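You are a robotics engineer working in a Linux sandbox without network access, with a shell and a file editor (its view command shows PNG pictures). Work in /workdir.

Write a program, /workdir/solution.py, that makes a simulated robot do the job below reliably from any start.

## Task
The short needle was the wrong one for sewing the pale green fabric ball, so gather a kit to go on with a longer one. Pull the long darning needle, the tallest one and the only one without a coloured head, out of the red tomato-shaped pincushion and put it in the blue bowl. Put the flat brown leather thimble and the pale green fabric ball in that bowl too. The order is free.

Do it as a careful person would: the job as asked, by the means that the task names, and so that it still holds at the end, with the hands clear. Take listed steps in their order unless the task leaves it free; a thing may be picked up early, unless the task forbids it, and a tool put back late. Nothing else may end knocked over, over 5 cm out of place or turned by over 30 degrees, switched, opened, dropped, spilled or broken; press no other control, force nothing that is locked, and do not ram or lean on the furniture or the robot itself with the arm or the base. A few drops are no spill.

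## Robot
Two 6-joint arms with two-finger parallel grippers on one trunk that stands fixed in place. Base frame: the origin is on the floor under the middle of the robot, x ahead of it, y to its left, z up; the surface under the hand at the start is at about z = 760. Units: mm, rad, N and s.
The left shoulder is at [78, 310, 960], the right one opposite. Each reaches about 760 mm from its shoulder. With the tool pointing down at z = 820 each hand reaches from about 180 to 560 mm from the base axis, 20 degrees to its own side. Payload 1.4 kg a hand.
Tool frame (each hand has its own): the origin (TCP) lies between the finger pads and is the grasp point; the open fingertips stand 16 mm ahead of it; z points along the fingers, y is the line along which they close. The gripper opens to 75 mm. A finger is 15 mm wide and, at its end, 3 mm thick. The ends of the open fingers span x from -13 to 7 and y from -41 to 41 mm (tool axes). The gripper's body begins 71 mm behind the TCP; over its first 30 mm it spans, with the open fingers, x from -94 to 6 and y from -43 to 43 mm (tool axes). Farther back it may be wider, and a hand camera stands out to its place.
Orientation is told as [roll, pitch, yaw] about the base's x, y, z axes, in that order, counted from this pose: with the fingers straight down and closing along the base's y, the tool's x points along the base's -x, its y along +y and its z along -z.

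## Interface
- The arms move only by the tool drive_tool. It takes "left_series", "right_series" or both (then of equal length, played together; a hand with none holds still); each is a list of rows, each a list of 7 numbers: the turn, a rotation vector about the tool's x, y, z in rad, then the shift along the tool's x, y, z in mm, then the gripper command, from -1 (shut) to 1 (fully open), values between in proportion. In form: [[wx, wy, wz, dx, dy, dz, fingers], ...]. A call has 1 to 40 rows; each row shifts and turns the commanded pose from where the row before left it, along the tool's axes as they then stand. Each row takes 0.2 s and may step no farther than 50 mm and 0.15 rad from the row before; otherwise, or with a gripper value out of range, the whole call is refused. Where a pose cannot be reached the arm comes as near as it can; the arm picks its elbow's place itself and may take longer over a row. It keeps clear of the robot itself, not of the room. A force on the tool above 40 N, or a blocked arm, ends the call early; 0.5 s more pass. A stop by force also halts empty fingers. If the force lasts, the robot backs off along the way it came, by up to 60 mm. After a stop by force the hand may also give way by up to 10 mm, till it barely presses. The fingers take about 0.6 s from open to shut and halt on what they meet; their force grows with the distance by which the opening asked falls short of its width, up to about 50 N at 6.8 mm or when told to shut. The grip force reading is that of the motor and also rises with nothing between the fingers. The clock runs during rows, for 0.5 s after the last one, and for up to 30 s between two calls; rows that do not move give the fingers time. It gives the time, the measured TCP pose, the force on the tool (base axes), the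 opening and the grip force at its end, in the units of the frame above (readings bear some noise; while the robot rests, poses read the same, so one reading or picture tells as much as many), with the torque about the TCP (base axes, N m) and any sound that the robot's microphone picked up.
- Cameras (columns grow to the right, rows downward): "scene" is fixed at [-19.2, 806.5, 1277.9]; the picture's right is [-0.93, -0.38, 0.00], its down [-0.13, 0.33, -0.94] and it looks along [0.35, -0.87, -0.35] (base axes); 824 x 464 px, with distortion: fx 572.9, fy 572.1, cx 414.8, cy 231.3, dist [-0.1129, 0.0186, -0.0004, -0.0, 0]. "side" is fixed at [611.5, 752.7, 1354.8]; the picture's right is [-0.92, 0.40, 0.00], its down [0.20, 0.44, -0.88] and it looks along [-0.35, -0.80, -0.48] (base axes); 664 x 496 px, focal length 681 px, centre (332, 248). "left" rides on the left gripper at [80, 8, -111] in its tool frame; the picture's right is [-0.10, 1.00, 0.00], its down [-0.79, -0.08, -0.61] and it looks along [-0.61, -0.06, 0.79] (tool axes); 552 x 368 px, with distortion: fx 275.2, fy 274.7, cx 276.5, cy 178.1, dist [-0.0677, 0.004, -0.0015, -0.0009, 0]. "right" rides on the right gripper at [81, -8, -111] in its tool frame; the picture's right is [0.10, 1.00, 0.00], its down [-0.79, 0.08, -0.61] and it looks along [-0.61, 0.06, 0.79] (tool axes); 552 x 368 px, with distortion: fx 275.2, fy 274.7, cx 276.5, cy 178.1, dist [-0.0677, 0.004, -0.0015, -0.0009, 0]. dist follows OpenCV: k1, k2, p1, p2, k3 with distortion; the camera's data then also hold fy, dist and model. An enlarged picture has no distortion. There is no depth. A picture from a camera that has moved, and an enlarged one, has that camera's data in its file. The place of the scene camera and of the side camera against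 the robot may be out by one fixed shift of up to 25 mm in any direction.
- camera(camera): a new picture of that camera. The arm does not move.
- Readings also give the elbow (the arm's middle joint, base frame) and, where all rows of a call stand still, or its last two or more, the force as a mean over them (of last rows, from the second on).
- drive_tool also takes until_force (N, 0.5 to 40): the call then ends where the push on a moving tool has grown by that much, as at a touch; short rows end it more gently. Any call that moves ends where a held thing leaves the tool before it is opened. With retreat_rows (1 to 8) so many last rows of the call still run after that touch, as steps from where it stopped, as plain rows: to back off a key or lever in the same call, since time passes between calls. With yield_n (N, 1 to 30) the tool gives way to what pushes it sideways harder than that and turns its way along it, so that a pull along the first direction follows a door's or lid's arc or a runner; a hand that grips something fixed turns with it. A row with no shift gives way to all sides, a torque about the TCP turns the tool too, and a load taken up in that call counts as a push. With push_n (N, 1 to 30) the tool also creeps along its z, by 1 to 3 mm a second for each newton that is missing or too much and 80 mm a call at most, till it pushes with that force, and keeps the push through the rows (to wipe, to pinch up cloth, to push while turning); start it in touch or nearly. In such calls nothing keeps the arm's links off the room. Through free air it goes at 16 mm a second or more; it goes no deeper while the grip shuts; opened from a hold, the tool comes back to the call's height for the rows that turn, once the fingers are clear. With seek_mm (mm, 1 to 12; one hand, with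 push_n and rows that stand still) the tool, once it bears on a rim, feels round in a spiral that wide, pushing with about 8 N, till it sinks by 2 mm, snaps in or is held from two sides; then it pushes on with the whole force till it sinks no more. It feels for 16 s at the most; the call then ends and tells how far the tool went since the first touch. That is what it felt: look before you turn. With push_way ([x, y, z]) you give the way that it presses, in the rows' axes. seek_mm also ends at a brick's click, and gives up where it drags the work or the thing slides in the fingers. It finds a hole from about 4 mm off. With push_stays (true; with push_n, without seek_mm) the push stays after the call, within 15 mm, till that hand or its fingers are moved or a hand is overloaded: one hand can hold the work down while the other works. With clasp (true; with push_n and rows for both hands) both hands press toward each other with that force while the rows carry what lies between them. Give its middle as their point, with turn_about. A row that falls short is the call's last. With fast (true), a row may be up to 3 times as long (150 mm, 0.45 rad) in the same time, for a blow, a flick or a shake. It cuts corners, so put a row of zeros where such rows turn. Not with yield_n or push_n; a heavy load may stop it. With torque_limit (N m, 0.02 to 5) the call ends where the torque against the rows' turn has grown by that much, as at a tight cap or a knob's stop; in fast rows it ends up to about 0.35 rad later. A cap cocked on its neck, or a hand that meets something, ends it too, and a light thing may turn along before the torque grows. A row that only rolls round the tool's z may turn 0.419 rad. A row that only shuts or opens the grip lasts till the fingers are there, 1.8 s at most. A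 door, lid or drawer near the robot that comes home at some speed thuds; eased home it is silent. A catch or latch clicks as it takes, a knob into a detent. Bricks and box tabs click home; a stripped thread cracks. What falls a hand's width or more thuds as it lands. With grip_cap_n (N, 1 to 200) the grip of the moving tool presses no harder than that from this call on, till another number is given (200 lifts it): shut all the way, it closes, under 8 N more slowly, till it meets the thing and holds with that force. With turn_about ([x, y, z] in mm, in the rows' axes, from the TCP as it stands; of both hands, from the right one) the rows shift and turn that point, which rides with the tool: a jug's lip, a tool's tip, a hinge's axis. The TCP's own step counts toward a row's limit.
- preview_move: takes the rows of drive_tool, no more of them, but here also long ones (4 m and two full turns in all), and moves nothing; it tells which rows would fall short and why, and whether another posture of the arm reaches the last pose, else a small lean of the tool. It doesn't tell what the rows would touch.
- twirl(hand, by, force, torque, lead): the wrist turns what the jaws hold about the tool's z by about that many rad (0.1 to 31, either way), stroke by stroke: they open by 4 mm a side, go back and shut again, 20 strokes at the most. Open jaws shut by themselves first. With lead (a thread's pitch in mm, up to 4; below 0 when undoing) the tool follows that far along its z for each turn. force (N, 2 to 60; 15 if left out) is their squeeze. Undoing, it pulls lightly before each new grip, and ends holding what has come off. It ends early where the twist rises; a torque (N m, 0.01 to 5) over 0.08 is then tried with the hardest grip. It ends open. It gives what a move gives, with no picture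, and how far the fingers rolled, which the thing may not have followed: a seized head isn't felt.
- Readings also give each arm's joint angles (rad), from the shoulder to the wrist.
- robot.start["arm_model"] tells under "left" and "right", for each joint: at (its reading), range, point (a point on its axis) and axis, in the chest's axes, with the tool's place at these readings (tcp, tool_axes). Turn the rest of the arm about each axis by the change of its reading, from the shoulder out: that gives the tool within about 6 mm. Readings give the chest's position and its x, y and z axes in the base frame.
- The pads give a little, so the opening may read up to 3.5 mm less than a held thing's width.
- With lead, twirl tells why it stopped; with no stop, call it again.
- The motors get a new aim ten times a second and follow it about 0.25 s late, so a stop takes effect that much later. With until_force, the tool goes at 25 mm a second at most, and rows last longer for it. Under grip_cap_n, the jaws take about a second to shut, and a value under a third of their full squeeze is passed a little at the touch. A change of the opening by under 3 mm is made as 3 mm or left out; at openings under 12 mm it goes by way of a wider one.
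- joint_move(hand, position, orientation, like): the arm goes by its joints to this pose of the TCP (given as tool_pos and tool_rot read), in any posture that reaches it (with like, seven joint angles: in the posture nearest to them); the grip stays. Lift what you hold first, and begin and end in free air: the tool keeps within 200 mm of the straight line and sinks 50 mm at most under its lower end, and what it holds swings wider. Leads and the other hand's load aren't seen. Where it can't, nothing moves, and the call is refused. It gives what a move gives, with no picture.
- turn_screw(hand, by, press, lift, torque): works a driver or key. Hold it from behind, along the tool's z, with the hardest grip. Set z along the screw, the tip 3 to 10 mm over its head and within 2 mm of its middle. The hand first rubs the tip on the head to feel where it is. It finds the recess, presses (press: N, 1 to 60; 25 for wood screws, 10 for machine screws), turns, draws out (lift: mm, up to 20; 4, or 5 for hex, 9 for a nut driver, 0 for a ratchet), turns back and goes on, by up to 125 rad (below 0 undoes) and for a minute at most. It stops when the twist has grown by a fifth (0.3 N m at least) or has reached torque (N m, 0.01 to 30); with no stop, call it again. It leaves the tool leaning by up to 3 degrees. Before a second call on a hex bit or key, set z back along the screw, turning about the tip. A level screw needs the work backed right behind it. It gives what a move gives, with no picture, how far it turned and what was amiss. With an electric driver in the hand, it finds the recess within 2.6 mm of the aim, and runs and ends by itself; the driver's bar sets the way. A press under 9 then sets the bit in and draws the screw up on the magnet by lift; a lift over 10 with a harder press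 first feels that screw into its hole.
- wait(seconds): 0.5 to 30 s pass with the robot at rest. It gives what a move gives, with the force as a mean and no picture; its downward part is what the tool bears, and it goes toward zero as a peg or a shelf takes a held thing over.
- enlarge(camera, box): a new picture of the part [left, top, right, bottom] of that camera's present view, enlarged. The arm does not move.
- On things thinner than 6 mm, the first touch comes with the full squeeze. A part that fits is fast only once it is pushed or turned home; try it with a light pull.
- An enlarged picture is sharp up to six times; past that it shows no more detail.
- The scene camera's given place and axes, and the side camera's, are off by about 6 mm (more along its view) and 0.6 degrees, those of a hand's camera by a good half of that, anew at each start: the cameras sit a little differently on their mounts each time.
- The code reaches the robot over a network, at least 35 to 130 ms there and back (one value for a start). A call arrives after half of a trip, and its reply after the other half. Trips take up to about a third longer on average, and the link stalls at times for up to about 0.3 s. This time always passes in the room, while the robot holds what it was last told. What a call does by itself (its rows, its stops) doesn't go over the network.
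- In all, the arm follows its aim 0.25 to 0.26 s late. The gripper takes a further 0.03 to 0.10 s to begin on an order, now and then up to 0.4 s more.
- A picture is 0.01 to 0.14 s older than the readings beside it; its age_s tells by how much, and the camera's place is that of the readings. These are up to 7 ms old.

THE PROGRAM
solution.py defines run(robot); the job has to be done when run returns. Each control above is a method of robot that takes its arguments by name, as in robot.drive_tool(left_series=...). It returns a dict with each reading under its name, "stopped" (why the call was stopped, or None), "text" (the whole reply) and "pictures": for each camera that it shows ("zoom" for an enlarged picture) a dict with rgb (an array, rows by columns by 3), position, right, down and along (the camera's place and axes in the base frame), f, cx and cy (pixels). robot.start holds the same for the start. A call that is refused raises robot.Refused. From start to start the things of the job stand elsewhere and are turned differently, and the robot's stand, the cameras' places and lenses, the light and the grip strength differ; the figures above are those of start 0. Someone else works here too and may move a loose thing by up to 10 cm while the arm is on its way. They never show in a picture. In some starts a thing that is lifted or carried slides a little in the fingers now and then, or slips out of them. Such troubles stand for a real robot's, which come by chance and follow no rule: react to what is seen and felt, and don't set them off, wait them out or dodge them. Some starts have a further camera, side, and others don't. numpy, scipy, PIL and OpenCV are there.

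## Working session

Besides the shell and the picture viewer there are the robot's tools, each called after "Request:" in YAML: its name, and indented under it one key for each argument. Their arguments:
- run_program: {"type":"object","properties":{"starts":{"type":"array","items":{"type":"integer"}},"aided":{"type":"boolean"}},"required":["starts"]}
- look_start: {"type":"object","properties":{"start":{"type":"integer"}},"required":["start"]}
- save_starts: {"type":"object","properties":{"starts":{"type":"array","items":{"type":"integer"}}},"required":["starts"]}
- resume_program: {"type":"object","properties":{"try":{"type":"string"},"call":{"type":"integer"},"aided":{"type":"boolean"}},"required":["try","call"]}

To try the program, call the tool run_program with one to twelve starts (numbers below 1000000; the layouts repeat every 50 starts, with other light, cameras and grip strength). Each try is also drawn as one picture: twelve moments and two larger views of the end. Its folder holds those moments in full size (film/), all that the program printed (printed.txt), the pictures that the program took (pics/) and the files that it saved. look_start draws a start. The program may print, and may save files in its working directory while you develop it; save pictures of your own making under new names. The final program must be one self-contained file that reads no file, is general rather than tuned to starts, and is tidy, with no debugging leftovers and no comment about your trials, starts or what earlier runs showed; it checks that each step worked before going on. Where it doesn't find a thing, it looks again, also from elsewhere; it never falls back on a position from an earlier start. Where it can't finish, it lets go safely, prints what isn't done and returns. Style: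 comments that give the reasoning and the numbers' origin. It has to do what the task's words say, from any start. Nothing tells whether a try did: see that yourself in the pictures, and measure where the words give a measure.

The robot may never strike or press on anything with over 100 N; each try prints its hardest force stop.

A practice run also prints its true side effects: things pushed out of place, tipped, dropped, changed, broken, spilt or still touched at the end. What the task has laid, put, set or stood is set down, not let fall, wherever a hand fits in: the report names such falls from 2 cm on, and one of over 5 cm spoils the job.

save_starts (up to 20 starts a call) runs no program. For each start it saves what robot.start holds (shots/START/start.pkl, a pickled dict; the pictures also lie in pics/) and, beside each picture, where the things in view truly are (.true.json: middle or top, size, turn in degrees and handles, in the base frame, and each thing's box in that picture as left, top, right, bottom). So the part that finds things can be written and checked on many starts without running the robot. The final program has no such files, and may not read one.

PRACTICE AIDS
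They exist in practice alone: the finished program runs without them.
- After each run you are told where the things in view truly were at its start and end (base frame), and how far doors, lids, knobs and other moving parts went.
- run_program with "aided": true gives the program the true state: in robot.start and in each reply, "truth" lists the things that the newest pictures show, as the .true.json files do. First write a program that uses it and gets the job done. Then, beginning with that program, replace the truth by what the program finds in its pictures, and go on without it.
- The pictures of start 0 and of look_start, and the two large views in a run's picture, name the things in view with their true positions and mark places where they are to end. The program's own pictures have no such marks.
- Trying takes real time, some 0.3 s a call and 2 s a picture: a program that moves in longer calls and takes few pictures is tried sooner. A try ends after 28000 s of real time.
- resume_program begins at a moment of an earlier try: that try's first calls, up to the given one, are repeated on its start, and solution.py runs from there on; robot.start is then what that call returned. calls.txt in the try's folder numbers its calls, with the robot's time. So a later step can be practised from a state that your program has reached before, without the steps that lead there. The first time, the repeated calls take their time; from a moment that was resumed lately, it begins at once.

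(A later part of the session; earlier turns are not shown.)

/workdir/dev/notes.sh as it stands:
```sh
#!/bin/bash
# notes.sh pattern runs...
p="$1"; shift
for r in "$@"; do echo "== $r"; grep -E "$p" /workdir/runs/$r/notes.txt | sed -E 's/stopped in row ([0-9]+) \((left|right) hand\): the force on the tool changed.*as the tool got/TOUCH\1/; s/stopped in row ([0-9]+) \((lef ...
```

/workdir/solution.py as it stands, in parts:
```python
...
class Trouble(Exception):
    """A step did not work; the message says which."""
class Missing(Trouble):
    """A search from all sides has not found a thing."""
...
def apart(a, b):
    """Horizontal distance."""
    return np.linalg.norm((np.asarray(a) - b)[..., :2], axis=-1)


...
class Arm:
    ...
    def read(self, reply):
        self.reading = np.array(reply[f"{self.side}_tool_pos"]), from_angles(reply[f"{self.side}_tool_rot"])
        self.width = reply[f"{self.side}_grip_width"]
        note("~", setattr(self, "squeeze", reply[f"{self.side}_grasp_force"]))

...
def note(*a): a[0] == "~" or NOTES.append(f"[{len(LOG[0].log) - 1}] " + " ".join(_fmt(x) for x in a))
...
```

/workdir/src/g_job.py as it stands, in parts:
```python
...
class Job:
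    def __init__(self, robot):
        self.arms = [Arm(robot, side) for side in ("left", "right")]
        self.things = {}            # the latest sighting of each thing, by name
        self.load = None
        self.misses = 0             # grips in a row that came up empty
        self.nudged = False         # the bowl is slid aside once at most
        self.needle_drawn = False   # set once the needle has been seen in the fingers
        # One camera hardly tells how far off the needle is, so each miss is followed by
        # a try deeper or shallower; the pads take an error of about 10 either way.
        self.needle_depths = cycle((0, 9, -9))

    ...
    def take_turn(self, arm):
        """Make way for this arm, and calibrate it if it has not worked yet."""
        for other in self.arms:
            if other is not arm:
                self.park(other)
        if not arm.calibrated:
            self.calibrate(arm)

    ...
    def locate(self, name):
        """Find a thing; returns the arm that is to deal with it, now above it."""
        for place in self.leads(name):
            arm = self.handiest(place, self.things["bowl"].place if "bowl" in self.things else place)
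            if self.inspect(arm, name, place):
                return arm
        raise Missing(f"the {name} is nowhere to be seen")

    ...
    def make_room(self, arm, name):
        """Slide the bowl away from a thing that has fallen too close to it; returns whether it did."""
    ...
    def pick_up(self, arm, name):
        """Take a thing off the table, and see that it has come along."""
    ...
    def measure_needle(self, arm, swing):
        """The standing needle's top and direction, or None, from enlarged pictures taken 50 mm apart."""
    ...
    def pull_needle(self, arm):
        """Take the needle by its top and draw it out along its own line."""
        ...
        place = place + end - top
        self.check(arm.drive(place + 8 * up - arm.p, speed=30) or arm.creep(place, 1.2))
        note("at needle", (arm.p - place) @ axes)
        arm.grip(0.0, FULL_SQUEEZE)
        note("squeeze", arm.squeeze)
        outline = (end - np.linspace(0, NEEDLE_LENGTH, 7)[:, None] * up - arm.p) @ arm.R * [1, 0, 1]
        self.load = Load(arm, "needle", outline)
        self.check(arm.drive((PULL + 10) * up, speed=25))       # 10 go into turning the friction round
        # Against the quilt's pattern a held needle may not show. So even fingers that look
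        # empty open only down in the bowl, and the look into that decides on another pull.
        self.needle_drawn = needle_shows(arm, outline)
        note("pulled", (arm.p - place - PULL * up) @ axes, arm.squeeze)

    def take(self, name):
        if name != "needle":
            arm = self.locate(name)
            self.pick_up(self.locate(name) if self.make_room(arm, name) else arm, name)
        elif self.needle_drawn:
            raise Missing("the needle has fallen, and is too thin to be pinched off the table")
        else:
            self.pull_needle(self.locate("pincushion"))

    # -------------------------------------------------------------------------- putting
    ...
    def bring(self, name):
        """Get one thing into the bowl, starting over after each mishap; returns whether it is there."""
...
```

```bash
cd /workdir && dev/build.sh final && awk 'length>112{print FILENAME": "FNR": "length}' solution.py; grep -n "note(" solution.py; python3 -m pyflakes solution.py 2>&1 | head; python3 - <<'E'
import ast,re
s=open('/workdir/solution.py').read(); t=ast.parse(s)
names=set()
for n in ast.walk(t):
    if isinstance(n,(ast.FunctionDef,ast.ClassDef)): names.add(n.name)
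    if isinstance(n,ast.Name) and isinstance(n.ctx,ast.Store): names.add(n.id)
    if isinstance(n,ast.Attribute) and isinstance(n.ctx,ast.Store): names.add(n.attr)
    if isinstance(n,ast.alias): names.add(n.asname or n.name)
print([n for n in names if len(re.findall(r'\b'+n+r'\b',s))<2])
E
cat src/c_find.py | grep -v '^ *note('
```

```text
1575 solution.py
python3.13: No module named pyflakes
['run']

# ------------------------------------------------------------------------------ finding things

# Where a thing was seen: its middle, how clearly, the way it lies if it is long, whether all of it
# was in view, whether the table is known to be bare beyond its ends, and how far the bowl leans.
Sighting = namedtuple("Sighting", "place score heading whole in_the_open lean",
                      defaults=(0.0, 0.0, True, False, 0.0))


def distinct(sightings, merit):
    """The best sighting of each place, the best of all first."""
    best = []
    for sighting in sorted(sightings, key=merit, reverse=True):
        if sighting.score > 0.08 and all(apart(sighting.place, other.place) > 30 for other in best):
            best.append(sighting)
    return best


class Patch:
    """A region of a picture that stands out in some colour measure."""

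    def __init__(self, view, contour, measure, free):
        self.view = view
        self.fill = cv2.contourArea(contour) / cv2.contourArea(cv2.convexHull(contour))
        self.outline = contour[:, 0].astype(float)
        along = np.roll(self.outline, -3, axis=0) - np.roll(self.outline, 3, axis=0)
        outward = unit(along[:, ::-1] * [1, -1] + 1e-9) * np.sign(cv2.contourArea(contour, True))
        self.inner, self.outer = self.outline - 2 * outward, self.outline + 2.5 * outward
        self.true_edge = sample(free, self.outer) > 0.9     # not cut by hand or picture's edge
        self.step = sample(measure, self.inner) - sample(measure, self.outer)
        spokes = self.outline - self.outline.mean(axis=0)
        self.body = self.outline - np.array([0.2, 0.5, 0.8])[:, None, None] * spokes
        around = self.outline + np.array([0.5, 1.0])[:, None, None] * spokes
        self.around = around[sample(free, around) > 0.9]

    def inside(self, image):
        return np.median(sample(image, self.body))

    def plain_ground(self, hue):
        """1 where most of the surroundings have one hue, as the table has; less on patchwork."""
        hues = sample(hue, self.around) if len(self.around) else np.zeros(1)
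        return 0.35 + 0.65 * likeness(np.median(np.abs(hues - np.median(hues))), 0, 0.05)

    def sharpness(self):
        """The step in the measure that most of the outline shows."""
        return np.mean(np.minimum(self.step[self.true_edge], 1.5 * np.median(self.step[self.true_edge])))

    def as_round(self, z):
        """Middle on the level z and the two half widths, were this a round thing."""
        rays = self.view.rays(cv2.convexHull(self.outline.astype(np.float32))[:, 0])
        facing = Rotation.align_vectors([UP], [unit(rays.mean(axis=0))])[0]
        local = facing.apply(rays)
        moments = cv2.moments((1000 * local[:, :2] / local[:, 2:]).astype(np.float32))
        ray = facing.inv().apply([moments["m10"], moments["m01"], 1000 * moments["m00"]])
        offset = ray * (z - self.view.eye[2]) / min(ray[2], -1e-3)
        half_widths = 2e-3 * np.sqrt(np.linalg.eigvalsh(second_moments(moments)))
        return self.view.eye + offset, half_widths * np.linalg.norm(offset)


def second_moments(moments):
    return np.array([[moments["mu20"], moments["mu11"]], [moments["mu11"], moments["mu02"]]]) / moments["m00"]


def in_work_area(points):
    low, high = np.transpose(WORK_AREA)
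    return np.all((low < points[..., :2]) & (points[..., :2] < high), axis=-1)


def patches(view, measure, levels, z, radius):
    """Regions of about that radius at height z, cut from the measure at each level in turn.

    No one threshold suits all lights, so all are tried and the shapes decide.
    """
    free = view.free()
    for level in levels:
        mask = cv2.morphologyEx((measure > level) * free, cv2.MORPH_OPEN, np.ones((3, 3)))
        for contour in cv2.findContours(mask, cv2.RETR_LIST, cv2.CHAIN_APPROX_NONE)[0]:
            area = cv2.contourArea(contour, True)       # holes come with the other sign
            if area > -40:
                continue
            place = view.on_plane(contour[:, 0].mean(axis=0), z)[0]
            if in_work_area(place) and 0.35 < np.sqrt(-area / np.pi) / view.scale(place) / radius < 1.9:
                patch = Patch(view, contour, measure, free.astype(np.float32))
                if patch.true_edge.mean() > 0.3:
                    yield patch


def likeness(value, wanted, tolerance):
    return np.exp(-0.5 * ((value - wanted) / tolerance) ** 2)


def find_ball(view):
    """Round, of the ball's size, and greener than both the wood and the bowl."""
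    red, green, blue = view.log_colours()
    measure = np.minimum(green - red + 0.1, green - blue + 0.02)
    measure = cv2.morphologyEx(measure, cv2.MORPH_CLOSE, np.ones((3, 3)))   # over its white threads
    for patch in patches(view, measure, np.arange(-0.12, 0.3, 0.03), TABLE + BALL_RADIUS, BALL_RADIUS):
        if patch.inside(green - blue) < 0.1 or patch.inside(green - red) < -0.05:
            continue
        place, (narrow, wide) = patch.as_round(TABLE + BALL_RADIUS)
        score = (likeness(narrow, BALL_RADIUS - 0.7, 2.5) * likeness(wide, BALL_RADIUS + 0.5, 2.5)
                 * likeness(patch.fill, 0.97, 0.12) * min(patch.sharpness() / 0.12, 1.2)
                 * patch.plain_ground(red - green))
        yield Sighting(place, score, whole=patch.true_edge.mean() > 0.9)


def find_cushion(view):
    """Round, of the pincushion's size, and of a deeper red than anything on the quilt."""
    red, green, _ = view.log_colours()
    z = TABLE + CUSHION_HEIGHT / 2
    measure = cv2.morphologyEx(red - green, cv2.MORPH_CLOSE, np.ones((5, 5)))    # over its seams
    for patch in patches(view, measure, np.arange(0.6, 1.4, 0.1), z, CUSHION_RADIUS):
        place, (narrow, wide) = patch.as_round(z)
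        score = (likeness(narrow, CUSHION_RADIUS - 4, 5) * likeness(wide, CUSHION_RADIUS + 1, 5)
                 * likeness(patch.fill, 1, 0.2) * min(patch.sharpness() / 0.5, 1.2))
        yield Sighting(place, score, whole=patch.true_edge.mean() > 0.9)


def thimble_shape(place, heading):
    """Points on the thimble: a sleeve, oval at its mouth and sewn flat at its other end."""
    angles = np.arange(12) * np.pi / 6
    mouth = np.column_stack([np.full(12, -1.0), np.cos(angles), np.sin(angles)])
    seam = [(1, side, top) for side in (-0.85, 0.85) for top in (-0.2, 0.2)]
    points = np.vstack([mouth, seam]) * [THIMBLE_LENGTH, THIMBLE_WIDTH, THIMBLE_HEIGHT] / 2
    return place + points @ turn(np.radians(heading) * UP).T


def fit_thimble(view, brightness, place, heading):
    """Slide and turn the thimble's silhouette onto sharp edges; a shadow's edges are soft."""
    shifts = np.mgrid[-8:8.1:0.7, -8:8.1:0.7].reshape(2, -1).T * view.scale(place)
    fits = []
    for tried in heading + np.add.outer((0, 180), np.arange(-24, 25, 6)).ravel():
        outline = cv2.convexHull(view.pixels(thimble_shape(place, tried)).astype(np.float32))[:, 0]
        edges = np.tanh(edge_steps(brightness, np.vstack([outline, outline[0]]), shifts) / 0.2).mean(axis=1)
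        fits.append((edges.max(), tried, *shifts[edges.argmax()]))
    edges, heading, *shift = max(fits)
    return edges, view.on_plane(view.pixels(place) + shift, place[2])[0], heading


def brown_oblongs(view, measure, levels, step):
    """Patches of the thimble's colour and size; `step` is a sharp edge's in this measure."""
    red, green, blue = view.log_colours()
    z = TABLE + THIMBLE_HEIGHT / 2
    for patch in patches(view, measure, levels, z, 18):
        if patch.inside(red - blue) < 0.2 or not 0.05 < patch.inside(red - green) < 0.55:
            continue
        moments = cv2.moments(view.on_plane(patch.outline, z)[:, :2].astype(np.float32))
        place = np.array([moments["m10"] / moments["m00"], moments["m01"] / moments["m00"], z])
        variances, directions = np.linalg.eigh(second_moments(moments))
        width, length = np.sqrt(12 * variances)         # sides of the like rectangle
        # Its shadow and, seen aslant, its thickness add some mm to the outline.
        score = (likeness(length, THIMBLE_LENGTH + 2, 11) * likeness(width, THIMBLE_WIDTH, 7)
                 * likeness(patch.fill, 0.97, 0.25) * min(patch.sharpness() / step, 1)
                 * patch.plain_ground(red - green))
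        yield Sighting(place, score, bearing(directions[:, 1]), patch.true_edge.mean() > 0.9)


def bare_beyond_ends(view, brightness, place, heading):
    """Whether no edge shows where a plumb finger would flare out, 70 mm either way from the thimble.

    Wood grain and shadows change the brightness by under 10 % per mm, a thing's edge by 20 %.
    """
    along, across = np.meshgrid(np.r_[-70:-33, 34:71], np.arange(-30, 31, 3))
    spots = at_height(place, TABLE) + np.dstack([along, across]) @ compass(heading + np.array([0, 90]))
    pixels = view.pixels(spots)
    slopes = np.hypot(*np.gradient(cv2.GaussianBlur(brightness, (0, 0), 1.0))) * view.scale(place)
    return np.mean(sample(slopes * view.free(margin=5), pixels) > 0.12) < 0.015


def find_thimble(view):
    """A sharp-edged brown oblong of the thimble's size.

    Against the wood it stands out most by its lack of blue (the quilt's dark hem is
    purplish); where a shadow joins it, by its fuller colour.
    """
    red, green, blue = view.log_colours()
    rough = [*brown_oblongs(view, -blue - 3 * np.maximum(blue - green, 0), -np.arange(2.4, 4.9, 0.1), 0.4),
             *brown_oblongs(view, red - blue, np.arange(0.25, 1.0, 0.05), 0.25)]
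    for guess in distinct(rough, lambda sighting: sighting.score)[:4]:
        edges, place, heading = fit_thimble(view, blue, guess.place, guess.heading)
        body = view.pixels(np.vstack([place + f * (thimble_shape(place, heading) - place) for f in (0.3, 0.6)]))
        brown = np.mean((np.abs(sample(red - green, body) - 0.3) < 0.2) & (sample(green - blue, body) > 0.1))
        score = guess.score ** 0.5 * max(edges, 0) ** 1.5 * brown ** 4
        yield Sighting(place, score, heading, guess.whole, bare_beyond_ends(view, green, place, heading))


def fit_rim(view, guess, lean):
    """The circle near a guess along which blueness falls off outward.

    Returns its middle and radius, and how many of its 60 spokes are in view and show an edge.
    The rim is bluer than wood, and lighter than the quilt's blue and its own outer wall.
    """
    red, _, blue = view.log_colours()
    spokes, radii = compass(np.arange(0, 360, 6)), np.arange(40, 82, 0.25)
    profiles = guess + radii[:, None, None] * spokes @ leaning(lean).T
    shown = view.shows(profiles)
    values = np.array([sample(image, view.pixels(profiles)) for image in (blue, blue - red)])
    # The step is taken over 2 mm, and is clear from 15 % on.
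    steps = np.tanh((np.roll(values, 4, axis=1) - np.roll(values, -4, axis=1)).max(axis=0) / 0.15) * shown
    circles = np.mgrid[-6:6.1, -6:6.1, BOWL_RADIUS - 8:BOWL_RADIUS + 8.1:0.5].reshape(3, -1).T
    crossings = circles[:, 2:] + circles[:, :2] @ spokes[:, :2].T
    on_circle = np.searchsorted(radii, crossings), np.arange(len(spokes))
    edges = steps[on_circle].sum(axis=1)
    x, y, radius = circles[edges >= edges.max() - 2].mean(axis=0)
    return guess + leaning(lean) @ [x, y, 0], radius, shown[on_circle][edges.argmax()].sum(), edges.max()


def fit_bowl(view, guess):
    """The rim's middle, lean, spokes in view and spokes with an edge, for the lean that fits best.

    The robot's plate hangs lower than the rim, so a bowl that reaches under it is tipped toward it.
    """
    place, _, count, edges = fit_rim(view, guess, 0.0)
    fits = [(place, 0.0, count, edges)]
    if over_plate(guess, BOWL_RADIUS + 20):     # taken as level, a tipped bowl seems 20 farther out
        for lean in np.arange(6.0, 31, 6):
            place, z = guess, rim_height(lean)
            for _ in range(3):      # the level guess is farther off than one fit can go
                place, _, count, edges = fit_rim(view, view.on_plane(view.pixels(place), z)[0], lean)
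            if over_plate(ring(place, BOWL_RADIUS, lean)).any():
                fits.append((at_height(place, z), lean, count, edges))
    return max(fits, key=lambda fit: fit[3] / max(fit[2], 20))


def range_bowl(view, bowl):
    """The rim's middle with its true distance, which its known size gives to about 1 %."""
    middle, radius, _, _ = fit_rim(view, bowl.place, bowl.lean)
    return view.eye + (middle - view.eye) * BOWL_RADIUS / radius


def find_bowl(view):
    """A sharp circle of the rim's size with plain blue inside; gives the rim's middle."""
    red, green, blue = view.log_colours()
    # A map of the rim's level in cells of 2 mm, and on it the look of a bowl round each cell.
    cells = np.stack(np.meshgrid(*(np.arange(low - 70, high + 70, 2.0) for low, high in WORK_AREA),
                                 TABLE + BOWL_DEPTH, indexing="ij"), axis=-1)[:, :, 0]
    pixels, shown = view.pixels(cells), view.shows(cells).astype(np.float32)
    offsets = np.mgrid[-70:71:2.0, -70:71:2.0]
    distance = np.hypot(*offsets) + 1e-9
    disc, rim = (distance < BOWL_RADIUS - 6) * 1.0, likeness(distance, BOWL_RADIUS, 3)

    def mean_over(kernel, image):
        """Mean over the part in view; less than a third in view counts as a third."""
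        weight = np.maximum(cv2.filter2D(shown, -1, np.abs(kernel)), np.abs(kernel).sum() / 3)
        return cv2.filter2D(image * shown, -1, kernel) / weight

    blues = mean_over(disc, sample(np.float32((blue - red > 0.05) & (green - red > 0)), pixels))
    # From pixel to pixel the glaze varies by under 4 %, the quilt's dotted blue by 10 %.
    grain = cv2.GaussianBlur(np.abs(green - cv2.GaussianBlur(green, (0, 0), 2)), (0, 0), 2)
    plain = mean_over(disc, sample(grain, pixels) > 0.06) < 0.5
    inward = 0
    for image in (blue, blue - red):
        slope = np.gradient(sample(image, pixels))
        slope = slope / (np.hypot(*slope) + 0.05) * cv2.erode(shown, np.ones((3, 3)))
        inward = inward - sum(mean_over(rim * offset / distance, part) for offset, part in zip(offsets, slope))
    looks = np.maximum(inward, 0) * blues ** 2
    peaks = (looks == cv2.dilate(looks, np.ones((15, 15)))) & (looks > 0.02) & plain & in_work_area(cells)
    for peak in np.argsort(-looks[peaks])[:3]:
        place, lean, count, edges = fit_bowl(view, cells[peaks][peak])
        score = (edges / max(count, 30) * blues[peaks][peak]) ** 2
        yield Sighting(place, score, whole=count > 33, lean=lean)


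def find_in_bowl(view, bowl, name):
    """The ball or the thimble among the bowl's blue, by colour alone: one may half hide the other."""
    red, green, blue = view.log_colours()
    coloured = (green - blue > 0.1) & ((red - green < 0.08) if name == "ball" else (red - green > 0.14))
    inside = view.within(ring(bowl.place, BOWL_RADIUS - 9, bowl.lean)) * view.free()
    mask = cv2.morphologyEx(coloured * inside, cv2.MORPH_OPEN, np.ones((3, 3)))
    z = TABLE + BOWL_SECTION[1][0] + BULK[name][1]
    area = mask.sum() / view.scale(at_height(bowl.place, z)) ** 2
    if area < 200:      # mm^2, a quarter of either thing
        return None
    return Sighting(view.on_plane(np.argwhere(mask).mean(axis=0)[::-1], z)[0], 1.0)


def bowl_shows(view, bowl):
    """Whether the picture is blue where the inner wall of a bowl at this place would be."""
    red, _, blue = view.log_colours()
    wall = np.vstack([ring(bowl.place, radius, bowl.lean, BOWL_DEPTH - height)
                      for radius, height in zip(*BOWL_SECTION)][:-1])
    pixels = view.pixels(wall[view.shows(wall)])
    return np.sum(sample(blue - red, pixels) > 0) >= 0.5 * len(pixels)


FINDERS = {"ball": find_ball, "pincushion": find_cushion, "thimble": find_thimble, "bowl": find_bowl}
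```

```bash
cd /workdir && python3 - <<'E'
p='src/g_job.py'; s=open(p).read()
old='''        # Against the quilt's pattern a held needle may not show. So even fingers that look
        # empty open only down in the bowl, and the look into that decides on another pull.
        self.needle_drawn = needle_shows(arm, outline)
'''
new='''        # Against the quilt's pattern a held needle may not show, and opening would drop it.
        # So the fingers count as empty only if it is also seen still standing.
        if not needle_shows(arm, outline) and self.measure_needle(arm, swing):
            self.load = None
            raise Trouble("the needle did not come with the fingers")
'''
assert old in s; s=s.replace(old,new)
old='''        if name != "needle":
            arm = self.locate(name)
            self.pick_up(self.locate(name) if self.make_room(arm, name) else arm, name)
        elif self.needle_drawn:
            raise Missing("the needle has fallen, and is too thin to be pinched off the table")
        else:
            self.pull_needle(self.locate("pincushion"))
'''
new='''        if name == "needle":        # only from there: it is too thin to be pinched off the table
            self.pull_needle(self.locate("pincushion"))
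        else:
            arm = self.locate(name)
            self.pick_up(self.locate(name) if self.make_room(arm, name) else arm, name)
'''
assert old in s; s=s.replace(old,new)
old='''        self.needle_drawn = False   # set once the needle has been seen in the fingers
'''
assert old in s; s=s.replace(old,'')
open(p,'w').write(s)
E
grep -n needle_drawn src/*.py
cat > dev/exp_pull.py <<'E'

def _run(robot):
    global needle_shows
    job = Job(robot); job.take_turn(job.arms[0])
    miss = int(robot.start["left_tool_pos"][0] * 10) % 2
    note("EXP forced", "miss" if miss else "blind")
    if miss:
        job.needle_depths = iter([-26, 0, 9, -9, 0, 0, 0])
    else:
        real, first = needle_shows, [True]
        def needle_shows(*a):
            r = real(*a)
            return r and not (first and first.pop())
    note("EXP brought", job.bring("needle"))
E
dev/build.sh dev; cat dev/exp_pull.py >> solution.py
```

```text
1641 solution.py
```

Request:
run_program:
  starts: [2,11,20,29,36,318]
  aided: true

```text
start 2: the program ran to its end; ended at 147 s after 104 calls; force stops 0; side effects: darning needle was dropped, not set down; long darning needle was let fall 8 cm into its place; picture: runs/057_start2/film.png
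truly, at the start (base frame, mm): scrap bowl middle [403.0, 94.0, 782.0], turned 48.0 degrees; leather thimble middle [490.0, -228.0, 766.0], turned -144.0 degrees; fabric ball middle [430.0, -80.0, 775.0], turned -90.0 degrees
truly, at the end (base frame, mm): scrap bowl middle [403.0, 94.0, 782.0], turned 48.0 degrees; leather thimble middle [490.0, -228.0, 766.0], turned -144.0 degrees; fabric ball middle [430.0, -80.0, 775.0], turned -90.0 degrees; glass-headed pin middle [550.0, 191.0, 804.0], turned 31.0 degrees; glass-headed pin middle [546.0, 209.0, 802.0], turned -20.0 degrees; glass-headed pin middle [565.0, 178.0, 802.0], turned 83.0 degrees; glass-headed pin middle [561.0, 220.0, 804.0], turned -71.0 degrees; glass-headed pin middle [582.0, 187.0, 804.0], turned 134.0 degrees; glass-headed pin middle [591.0, 203.0, 802.0], turned -174.0 degrees; pincushion middle [568.0, 201.0, 782.0], turned 91.0 degrees; stray fabric scrap middle [734.0, 41.0, 766.0], its own corners [[728.0, 55.0, 766.0], [727.0, 33.0, 766.0], [739.0, 32.0, 766.0], [740.0, 43.0, 766.0]], 100% lying open; frosted craft mat middle [785.0, 150.0, 765.0], turned -90.0 degrees; stray fabric scrap middle [810.0, 126.0, 766.0], its own corners [[799.0, 131.0, 766.0], [796.0, 125.0, 766.0], [828.0, 120.0, 766.0], [817.0, 129.0, 766.0]], 100% lying open; thread spool middle [857.0, 169.0, 791.0], turned 134.0 degrees; pot of finished beads middle [680.0, 515.0, 790.0], turned 10.0 degrees; finished fabric bead middle [705.0, 500.0, 777.0], turned -90.0 degrees
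truly, parts that move: bail of the pot of finished beads turns from 0 (shut) to 165 (open) degrees: -0 at the start, -0 to -0 on the way, -0 at the end
needle, attempt 1: the needle did not come with the fingers
needle, attempt 2: the pictures show no needle in the pincushion
needle, attempt 3: the pictures show no needle in the pincushion

start 11: the program ran to its end; ended at 85 s after 61 calls; force stops 0; side effects: none; picture: runs/057_start11/film.png
truly, at the start (base frame, mm): scrap bowl middle [446.0, 20.0, 782.0], turned -101.0 degrees; leather thimble middle [510.0, -236.0, 766.0], turned 96.0 degrees; fabric ball middle [430.0, -180.0, 775.0], turned -90.0 degrees; pincushion middle [570.0, 100.0, 782.0], turned 90.0 degrees
truly, at the end (base frame, mm): long darning needle middle [447.0, 18.0, 767.0], turned -149.0 degrees; scrap bowl middle [446.0, 20.0, 782.0], turned -101.0 degrees; leather thimble middle [510.0, -236.0, 766.0], turned 96.0 degrees; fabric ball middle [430.0, -180.0, 775.0], turned -90.0 degrees; glass-headed pin middle [550.0, 94.0, 804.0], turned 32.0 degrees; glass-headed pin middle [545.0, 113.0, 802.0], turned -20.0 degrees; glass-headed pin middle [565.0, 82.0, 802.0], turned 83.0 degrees; glass-headed pin middle [561.0, 124.0, 804.0], turned -71.0 degrees; glass-headed pin middle [582.0, 90.0, 804.0], turned 135.0 degrees; pincushion middle [568.0, 105.0, 782.0], turned 92.0 degrees; glass-headed pin middle [591.0, 107.0, 802.0], turned -174.0 degrees; stray fabric scrap middle [734.0, -59.0, 766.0], its own corners [[728.0, -45.0, 766.0], [727.0, -67.0, 766.0], [739.0, -68.0, 766.0], [740.0, -57.0, 766.0]], 100% lying open; frosted craft mat middle [785.0, 50.0, 765.0], turned -90.0 degrees; stray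 fabric scrap middle [810.0, 26.0, 766.0], its own corners [[799.0, 31.0, 766.0], [796.0, 25.0, 766.0], [828.0, 20.0, 766.0], [817.0, 29.0, 766.0]], 100% lying open; fabric scrap middle [780.0, -126.0, 766.0], its own corners [[777.0, -121.0, 766.0], [775.0, -131.0, 766.0], [782.0, -134.0, 766.0], [785.0, -120.0, 767.0]], 100% lying open; fabric scrap middle [798.0, -108.0, 766.0], its own corners [[793.0, -107.0, 766.0], [793.0, -113.0, 766.0], [803.0, -112.0, 766.0], [802.0, -102.0, 766.0]], 100% lying open

start 20: the program ran to its end; ended at 123 s after 81 calls; force stops 0; side effects: none; picture: runs/057_start20/film.png
truly, at the start (base frame, mm): scrap bowl middle [364.0, 32.0, 782.0], turned -166.0 degrees; leather thimble middle [443.0, -231.0, 766.0], turned -128.0 degrees; fabric ball middle [380.0, -130.0, 775.0], turned -90.0 degrees; finished fabric bead middle [605.0, 479.0, 777.0], turned -90.0 degrees; pot of finished beads middle [630.0, 465.0, 790.0], turned 10.0 degrees; finished fabric bead middle [630.0, 436.0, 777.0], turned -90.0 degrees; finished fabric bead middle [630.0, 465.0, 777.0], turned -90.0 degrees; finished fabric bead middle [630.0, 493.0, 777.0], turned -90.0 degrees; pincushion middle [520.0, 150.0, 782.0], turned 90.0 degrees; finished fabric bead middle [655.0, 450.0, 777.0], turned -90.0 degrees; finished fabric bead middle [655.0, 479.0, 777.0], turned -90.0 degrees; bail of the pot of finished beads middle [680.0, 474.0, 822.0], turned to -0.0 degrees (shut 0.0, open 165.0); sewing box lid middle [691.0, -281.0, 813.0], turned to -0.0 degrees (shut 0.0, open 93.0)
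truly, at the end (base frame, mm): long darning needle middle [368.0, 26.0, 767.0], turned -127.0 degrees; scrap bowl middle [364.0, 32.0, 782.0], turned -166.0 degrees; leather thimble middle [443.0, -231.0, 766.0], turned -128.0 degrees; fabric ball middle [380.0, -130.0, 775.0], turned -90.0 degrees; glass-headed pin middle [498.0, 144.0, 804.0], turned 35.0 degrees; glass-headed pin middle [513.0, 132.0, 802.0], turned 86.0 degrees; glass-headed pin middle [492.0, 162.0, 802.0], turned -17.0 degrees; glass-headed pin middle [530.0, 141.0, 804.0], turned 137.0 degrees; glass-headed pin middle [507.0, 174.0, 804.0], turned -68.0 degrees; pincushion middle [515.0, 155.0, 782.0], turned 95.0 degrees; glass-headed pin middle [538.0, 159.0, 802.0], turned -171.0 degrees; stray fabric scrap middle [684.0, -9.0, 766.0], its own corners [[678.0, 5.0, 766.0], [677.0, -17.0, 766.0], [689.0, -18.0, 766.0], [690.0, -7.0, 766.0]], 100% lying open; frosted craft mat middle [735.0, 100.0, 765.0], turned -90.0 degrees; stray fabric scrap middle [760.0, 76.0, 766.0], its own corners [[749.0, 81.0, 766.0], [746.0, 75.0, 766.0], [778.0, 70.0, 766.0], [767.0, 79.0, 766.0]], 100% lying open; fabric scrap middle [745.0, -74.0, 766.0], its own corners [[736.0, -69.0, 767.0], [734.0, -78.0, 766.0], [753.0, -79.0, 766.0], [759.0, -70.0, 766.0]], 100% lying open; fabric scrap middle [749.0, -66.0, 766.0], its own corners [[740.0, -61.0, 766.0], [737.0, -71.0, 766.0], [760.0, -72.0, 766.0], [760.0, -61.0, 766.0]], 100% lying open
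truly, parts that move: bail of the pot of finished beads turns from 0 (shut) to 165 (open) degrees: -0 at the start, -0 to -0 on the way, -0 at the end; sewing box lid turns from 0 (shut) to 93 (open) degrees: -0 at the start, -0 to -0 on the way, -0 at the end
needle, attempt 1: the needle did not come with the fingers

start 29: the program ran to its end; ended at 118 s after 84 calls; force stops 0; side effects: none; picture: runs/057_start29/film.png
truly, at the start (base frame, mm): scrap bowl middle [308.0, 113.0, 782.0], turned 14.0 degrees; leather thimble middle [404.0, -118.0, 766.0], turned -40.0 degrees; fabric ball middle [330.0, -80.0, 775.0], turned -90.0 degrees; pot of finished beads middle [580.0, 515.0, 790.0], turned 10.0 degrees; sewing box lid middle [642.0, -231.0, 813.0], turned to -0.0 degrees (shut 0.0, open 93.0); finished fabric bead middle [580.0, 486.0, 777.0], turned -90.0 degrees; finished fabric bead middle [580.0, 515.0, 777.0], turned -90.0 degrees; finished fabric bead middle [580.0, 543.0, 777.0], turned -90.0 degrees; pincushion middle [470.0, 200.0, 782.0], turned 90.0 degrees; sewing box middle [642.0, -231.0, 785.0], turned -91.0 degrees; finished fabric bead middle [605.0, 501.0, 777.0], turned -90.0 degrees; finished fabric bead middle [605.0, 529.0, 777.0], turned -90.0 degrees; bail of the pot of finished beads middle [630.0, 524.0, 822.0], turned to -0.0 degrees (shut 0.0, open 165.0); stray fabric scrap middle [634.0, 41.0, 766.0], its own corners [[628.0, 55.0, 766.0], [627.0, 33.0, 766.0], [639.0, 32.0, 766.0], [640.0, 43.0, 766.0]], 100% lying open; fabric scrap middle [680.0, -26.0, 766.0], its own corners [[677.0, -21.0, 766.0], [675.0, -31.0, 766.0], [682.0, -34.0, 766.0], [685.0, -20.0, 767.0]], 100% lying open
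truly, at the end (base frame, mm): long darning needle middle [316.0, 105.0, 767.0], turned -145.0 degrees; scrap bowl middle [308.0, 113.0, 782.0], turned 14.0 degrees; leather thimble middle [404.0, -118.0, 766.0], turned -40.0 degrees; fabric ball middle [330.0, -80.0, 775.0], turned -90.0 degrees; glass-headed pin middle [452.0, 191.0, 804.0], turned 31.0 degrees; glass-headed pin middle [448.0, 210.0, 802.0], turned -21.0 degrees; glass-headed pin middle [466.0, 179.0, 802.0], turned 82.0 degrees; glass-headed pin middle [463.0, 221.0, 804.0], turned -72.0 degrees; glass-headed pin middle [483.0, 187.0, 804.0], turned 134.0 degrees; pincushion middle [470.0, 202.0, 782.0], turned 91.0 degrees; glass-headed pin middle [493.0, 204.0, 802.0], turned -175.0 degrees; stray fabric scrap middle [634.0, 41.0, 766.0], its own corners [[628.0, 55.0, 766.0], [627.0, 33.0, 766.0], [639.0, 32.0, 766.0], [640.0, 43.0, 766.0]], 100% lying open; frosted craft mat middle [685.0, 150.0, 765.0], turned -90.0 degrees; top drawer of the notions chest middle [681.0, -410.0, 945.0], slid to 0.0 (shut 0.0, open 140.0); second drawer of the notions chest middle [681.0, -410.0, 889.0], slid to 0.0 (shut 0.0, open 140.0); lid of the recipe box middle [696.0, -396.0, 1001.0], turned to -0.0 degrees (shut 0.0, open 110.0)
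truly, parts that move: sewing box lid turns from 0 (shut) to 93 (open) degrees: -0 at the start, -0 to -0 on the way, -0 at the end; bail of the pot of finished beads turns from 0 (shut) to 165 (open) degrees: -0 at the start, -0 to -0 on the way, -0 at the end; top drawer of the notions chest slides from 0 (shut) to 140 (open) mm: 0 at the start, 0 to 0 on the way, 0 at the end; second drawer of the notions chest slides from 0 (shut) to 140 (open) mm: 0 at the start, 0 to 0 on the way, 0 at the end; lid of the recipe box turns from 0 (shut) to 110 (open) degrees: -0 at the start, -0 to -0 on the way, -0 at the end; third drawer of the notions chest slides from 0 (shut) to 140 (open) mm: 0 at the start, 0 to 0 on the way, 0 at the end
needle, attempt 1: the needle did not come with the fingers

start 36: the program ran to its end; ended at 85 s after 60 calls; force stops 0; side effects: none; picture: runs/057_start36/film.png
truly, at the start (base frame, mm): scrap bowl middle [468.0, 14.0, 782.0], turned -24.0 degrees; leather thimble middle [467.0, -126.0, 766.0], turned -8.0 degrees; fabric ball middle [380.0, -130.0, 775.0], turned -90.0 degrees; pot of finished beads middle [630.0, 465.0, 790.0], turned 10.0 degrees; finished fabric bead middle [630.0, 436.0, 777.0], turned -90.0 degrees; finished fabric bead middle [630.0, 465.0, 777.0], turned -90.0 degrees; finished fabric bead middle [630.0, 493.0, 777.0], turned -90.0 degrees; pincushion middle [520.0, 150.0, 782.0], turned 90.0 degrees; finished fabric bead middle [655.0, 450.0, 777.0], turned -90.0 degrees; finished fabric bead middle [655.0, 479.0, 777.0], turned -90.0 degrees; bail of the pot of finished beads middle [680.0, 474.0, 822.0], turned to -0.0 degrees (shut 0.0, open 165.0)
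truly, at the end (base frame, mm): long darning needle middle [482.0, 5.0, 767.0], turned -120.0 degrees; scrap bowl middle [468.0, 14.0, 782.0], turned -24.0 degrees; leather thimble middle [467.0, -126.0, 766.0], turned -8.0 degrees; fabric ball middle [380.0, -130.0, 775.0], turned -90.0 degrees; glass-headed pin middle [516.0, 133.0, 802.0], turned 85.0 degrees; glass-headed pin middle [501.0, 145.0, 804.0], turned 33.0 degrees; glass-headed pin middle [533.0, 142.0, 804.0], turned 136.0 degrees; glass-headed pin middle [496.0, 164.0, 802.0], turned -18.0 degrees; glass-headed pin middle [511.0, 176.0, 804.0], turned -70.0 degrees; pincushion middle [519.0, 156.0, 782.0], turned 93.0 degrees; glass-headed pin middle [542.0, 159.0, 802.0], turned -173.0 degrees; stray fabric scrap middle [684.0, -9.0, 766.0], its own corners [[678.0, 5.0, 766.0], [677.0, -17.0, 766.0], [689.0, -18.0, 766.0], [690.0, -7.0, 766.0]], 100% lying open; frosted craft mat middle [735.0, 100.0, 765.0], turned -90.0 degrees; fabric scrap middle [730.0, -76.0, 766.0], its own corners [[727.0, -71.0, 766.0], [725.0, -81.0, 766.0], [732.0, -84.0, 766.0], [735.0, -70.0, 767.0]], 100% lying open; fabric scrap middle [752.0, -37.0, 766.0], its own corners [[749.0, -30.0, 766.0], [748.0, -42.0, 766.0], [758.0, -40.0, 766.0], [758.0, -40.0, 766.0]], 100% lying open; fabric scrap middle [748.0, -58.0, 766.0], its own corners [[743.0, -57.0, 766.0], [743.0, -63.0, 766.0], [753.0, -62.0, 766.0], [752.0, -52.0, 766.0]], 100% lying open
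truly, parts that move: bail of the pot of finished beads turns from 0 (shut) to 165 (open) degrees: -0 at the start, -0 to -0 on the way, -0 at the end

start 318: the program ran to its end; ended at 81 s after 58 calls; force stops 0; side effects: long darning needle was let fall 3 cm into its place; picture: runs/057_start318/film.png
truly, at the start (base frame, mm): long darning needle middle [483.0, 219.0, 811.0], turned -124.0 degrees; scrap bowl middle [327.0, 133.0, 782.0], turned -2.0 degrees; leather thimble middle [430.0, -155.0, 766.0], turned -93.0 degrees; fabric ball middle [330.0, -80.0, 775.0], turned -90.0 degrees; pot of finished beads middle [580.0, 515.0, 790.0], turned 10.0 degrees; sewing box lid middle [642.0, -231.0, 813.0], turned to -0.0 degrees (shut 0.0, open 93.0); finished fabric bead middle [580.0, 486.0, 777.0], turned -90.0 degrees; finished fabric bead middle [580.0, 515.0, 777.0], turned -90.0 degrees; finished fabric bead middle [580.0, 543.0, 777.0], turned -90.0 degrees; pincushion middle [470.0, 200.0, 782.0], turned 90.0 degrees; sewing box middle [642.0, -231.0, 785.0], turned -91.0 degrees; finished fabric bead middle [605.0, 501.0, 777.0], turned -90.0 degrees; finished fabric bead middle [605.0, 529.0, 777.0], turned -90.0 degrees; bail of the pot of finished beads middle [630.0, 524.0, 822.0], turned to -0.0 degrees (shut 0.0, open 165.0); stray fabric scrap middle [634.0, 41.0, 766.0], its own corners [[628.0, 55.0, 766.0], [627.0, 33.0, 766.0], [639.0, 32.0, 766.0], [640.0, 43.0, 766.0]], 100% lying open
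truly, at the end (base frame, mm): long darning needle middle [325.0, 131.0, 767.0], turned -178.0 degrees; scrap bowl middle [327.0, 133.0, 782.0], turned -2.0 degrees; leather thimble middle [430.0, -155.0, 766.0], turned -93.0 degrees; fabric ball middle [330.0, -80.0, 775.0], turned -90.0 degrees; glass-headed pin middle [446.0, 194.0, 804.0], turned 34.0 degrees; glass-headed pin middle [441.0, 212.0, 802.0], turned -17.0 degrees; glass-headed pin middle [456.0, 224.0, 804.0], turned -68.0 degrees; glass-headed pin middle [478.0, 192.0, 804.0], turned 137.0 degrees; pincushion middle [464.0, 205.0, 782.0], turned 94.0 degrees; glass-headed pin middle [486.0, 209.0, 802.0], turned -171.0 degrees; stray fabric scrap middle [634.0, 41.0, 766.0], its own corners [[628.0, 55.0, 766.0], [627.0, 33.0, 766.0], [639.0, 32.0, 766.0], [640.0, 43.0, 766.0]], 100% lying open; frosted craft mat middle [685.0, 150.0, 765.0], turned -90.0 degrees; thread spool middle [568.0, -590.0, 797.0], turned -90.0 degrees; top drawer of the notions chest middle [681.0, -410.0, 945.0], slid to 0.0 (shut 0.0, open 140.0); stray fabric scrap middle [710.0, 126.0, 766.0], its own corners [[699.0, 131.0, 766.0], [696.0, 125.0, 766.0], [728.0, 120.0, 766.0], [717.0, 129.0, 766.0]], 100% lying open; second drawer of the notions chest middle [681.0, -410.0, 889.0], slid to 0.0 (shut 0.0, open 140.0)
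truly, parts that move: sewing box lid turns from 0 (shut) to 93 (open) degrees: -0 at the start, -0 to -0 on the way, -0 at the end; bail of the pot of finished beads turns from 0 (shut) to 165 (open) degrees: -0 at the start, -0 to -0 on the way, -0 at the end; top drawer of the notions chest slides from 0 (shut) to 140 (open) mm: 0 at the start, 0 to 0 on the way, 0 at the end; second drawer of the notions chest slides from 0 (shut) to 140 (open) mm: 0 at the start, 0 to 0 on the way, 0 at the end; lid of the recipe box turns from 0 (shut) to 110 (open) degrees: -0 at the start, -0 to -0 on the way, -0 at the end; third drawer of the notions chest slides from 0 (shut) to 140 (open) mm: 0 at the start, 0 to 0 on the way, 0 at the end
```

```bash
cd /workdir && dev/notes.sh 'EXP|standing|shaft|lying|in hand|TROUBLE|down needle|sound' $(ls runs | grep 057_) | cut -c1-130
```

```text
== 057_start11
[10] EXP forced blind
[22] standing 1.00 21.32 [24.8 23.4 59.5]
[26] shaft 0.98 [-1.3  0.4 -0.7] tilt 43.97 -1.34
[35] in hand (0.90)
[44] standing 0.55 28.99 [-37.3   9.1  55.5]
[47] set down needle [22.4 10.7 -8. ] axes z [ 0.1 -0.3 -1. ] x [-0.9 -0.4 -0. ]
[52] down needle [0.5 0.6 1.2] middle z 782.03 0.00 52.40
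[55] in hand (0.05 0.45)
[61] lying needle 0.92 [443.9  16.6 767.5] 32.34 5
[61] EXP brought True
== 057_start2
[10] EXP forced blind
[22] standing 0.97 19.07 [18.1 26.3 57.5]
[26] shaft 0.95 [ 0.1 -2.1 -0.1] tilt 43.62 33.32
[35] in hand (0.87)
[44] standing 0.81 14.76 [-10.8   3.   60. ]
[44] TROUBLE needle the needle did not come with the fingers
[56] standing 0.53 29.35 [-15.9  25.8  51.5]
[65] standing 0.49 17.12 [-16.3 -14.7  43.5]
[74] standing 0.55 30.00 [-9.6 11.5 48. ]
[74] TROUBLE needle the pictures show no needle in the pincushion
[86] standing 0.53 30.00 [-21.2   6.1  51. ]
[95] standing 0.41 22.28 [-25.  -17.5  49. ]
[104] standing 0.54 30.00 [-24.2  22.5  79.5]
[104] TROUBLE needle the pictures show no needle in the pincushion
[104] EXP brought False
== 057_start20
[10] EXP forced miss
[22] standing 0.98 19.12 [25.2 23.2 63. ]
[26] shaft 0.93 [-1.6 -0.4 -1. ] tilt 44.63 14.57
[33] in hand (0.25)
[42] standing 0.98 19.14 [16.1 30.1 61.5]
[42] TROUBLE needle the needle did not come with the fingers
[54] standing 0.98 19.72 [28.8 22.5 61. ]
[58] shaft 0.93 [-1.7 -0.1 -1. ] tilt 43.67 14.70
[64] in hand (0.96)
[67] set down needle [ 18.3   9.5 -10. ] axes z [-0.1 -0.1 -1. ] x [-0.9 -0.5  0.2]
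[72] down needle [-0.2 -0.1  1.4] middle z 781.64 0.00 47.70
[75] in hand (0.05 0.04)
[81] lying needle 0.86 [360.4  13.8 767.5] 54.86 6
[81] EXP brought True
== 057_start29
[10] EXP forced miss
[22] standing 1.00 20.75 [17.9 27.9 56. ]
[26] shaft 0.96 [ 2.2 -1.   1.2] tilt 43.41 9.00
[33] in hand (0.10)
[42] standing 1.00 20.86 [21.6 27.6 56. ]
[42] TROUBLE needle the needle did not come with the fingers
[54] standing 1.00 21.56 [16.6 27.3 56.5]
[58] shaft 0.96 [ 2.7 -1.   1.5] tilt 42.80 8.27
[67] in hand (0.85)
[70] set down needle [ 21.2   4.8 -10.2] axes z [-0.1 -0.1 -1. ] x [-0.8 -0.6  0.2]
[75] down needle [-1.3 -0.8 -0.3] middle z 779.81 0.00 51.00
[78] in hand (0.23 0.04)
[84] lying needle 0.95 [313.1 115.2 767.5] 35.55 5
[84] EXP brought True
== 057_start318
[10] EXP forced blind
[22] standing 0.99 20.28 [22.6 24.1 60. ]
[26] shaft 0.89 [-0.8 -0.1 -0.5] tilt 44.40 8.18
[32] in hand (0.81)
[41] standing 0.45 29.98 [-22.7 -15.8  55. ]
[44] set down needle [ 21.2  -4.7 -10.2] axes z [-0.2  0.  -1. ] x [-1.   0.2  0.2]
[49] down needle [ 0.4 -0.2  1.4] middle z 782.06 0.00 52.50
[52] in hand (0.10 0.04)
[58] lying needle 0.94 [326.8 126.  767.5] 1.92 5
[58] EXP brought True
== 057_start36
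[10] EXP forced blind
[22] standing 1.01 21.28 [23.7 25.5 61.5]
[26] shaft 0.97 [ 1.4 -0.7  0.8] tilt 44.77 1.61
[33] in hand (0.94)
[42] standing 0.68 29.98 [-18.2  17.4  53.5]
[45] set down needle [20.4 13.6 -7.2] axes z [ 0.2 -0.2 -1. ] x [-0.8 -0.6 -0. ]
[50] down needle [ 0.4 -1.   4.1] middle z 785.30 0.00 46.30
[53] in hand (0.06 0.05)
[60] lying needle 0.88 [482.9  -5.1 767.5] 60.99 6
[60] EXP brought True
```

```bash
cd /workdir && dev/notes.sh 'scaled' 057_start2 057_start20 057_start29 && python3 - <<'E'
p='src/g_job.py'; s=open(p).read()
old='''        # So the fingers count as empty only if it is also seen still standing.
        if not needle_shows(arm, outline) and self.measure_needle(arm, swing):
            self.load = None
            raise Trouble("the needle did not come with the fingers")
'''
new='''        # So the fingers count as empty only if it is also seen standing just where it stood.
        if not needle_shows(arm, outline):
            standing = self.measure_needle(arm, swing)
            if standing and apart(standing[0], top) < 10:
                self.load = None
                raise Trouble("the needle did not come with the fingers")
'''
assert old in s; s=s.replace(old,new); open(p,'w').write(s)
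E
dev/build.sh dev; cat dev/exp_pull.py >> solution.py
```

```text
== 057_start2
[22] scaled [587.  230.6 840. ] 5.02
[44] scaled [551.8 205.4 840. ] 0.20
== 057_start20
[22] scaled [538.  172.1 840. ] -7.25
[42] scaled [537.  172.5 840. ] -7.12
[54] scaled [539.4 172.4 840. ] -6.13
== 057_start29
[22] scaled [490.7 230.2 840. ] 7.66
[42] scaled [491.4 230.1 840. ] 8.24
[54] scaled [490.7 230.1 840. ] 7.05
1643 solution.py
```

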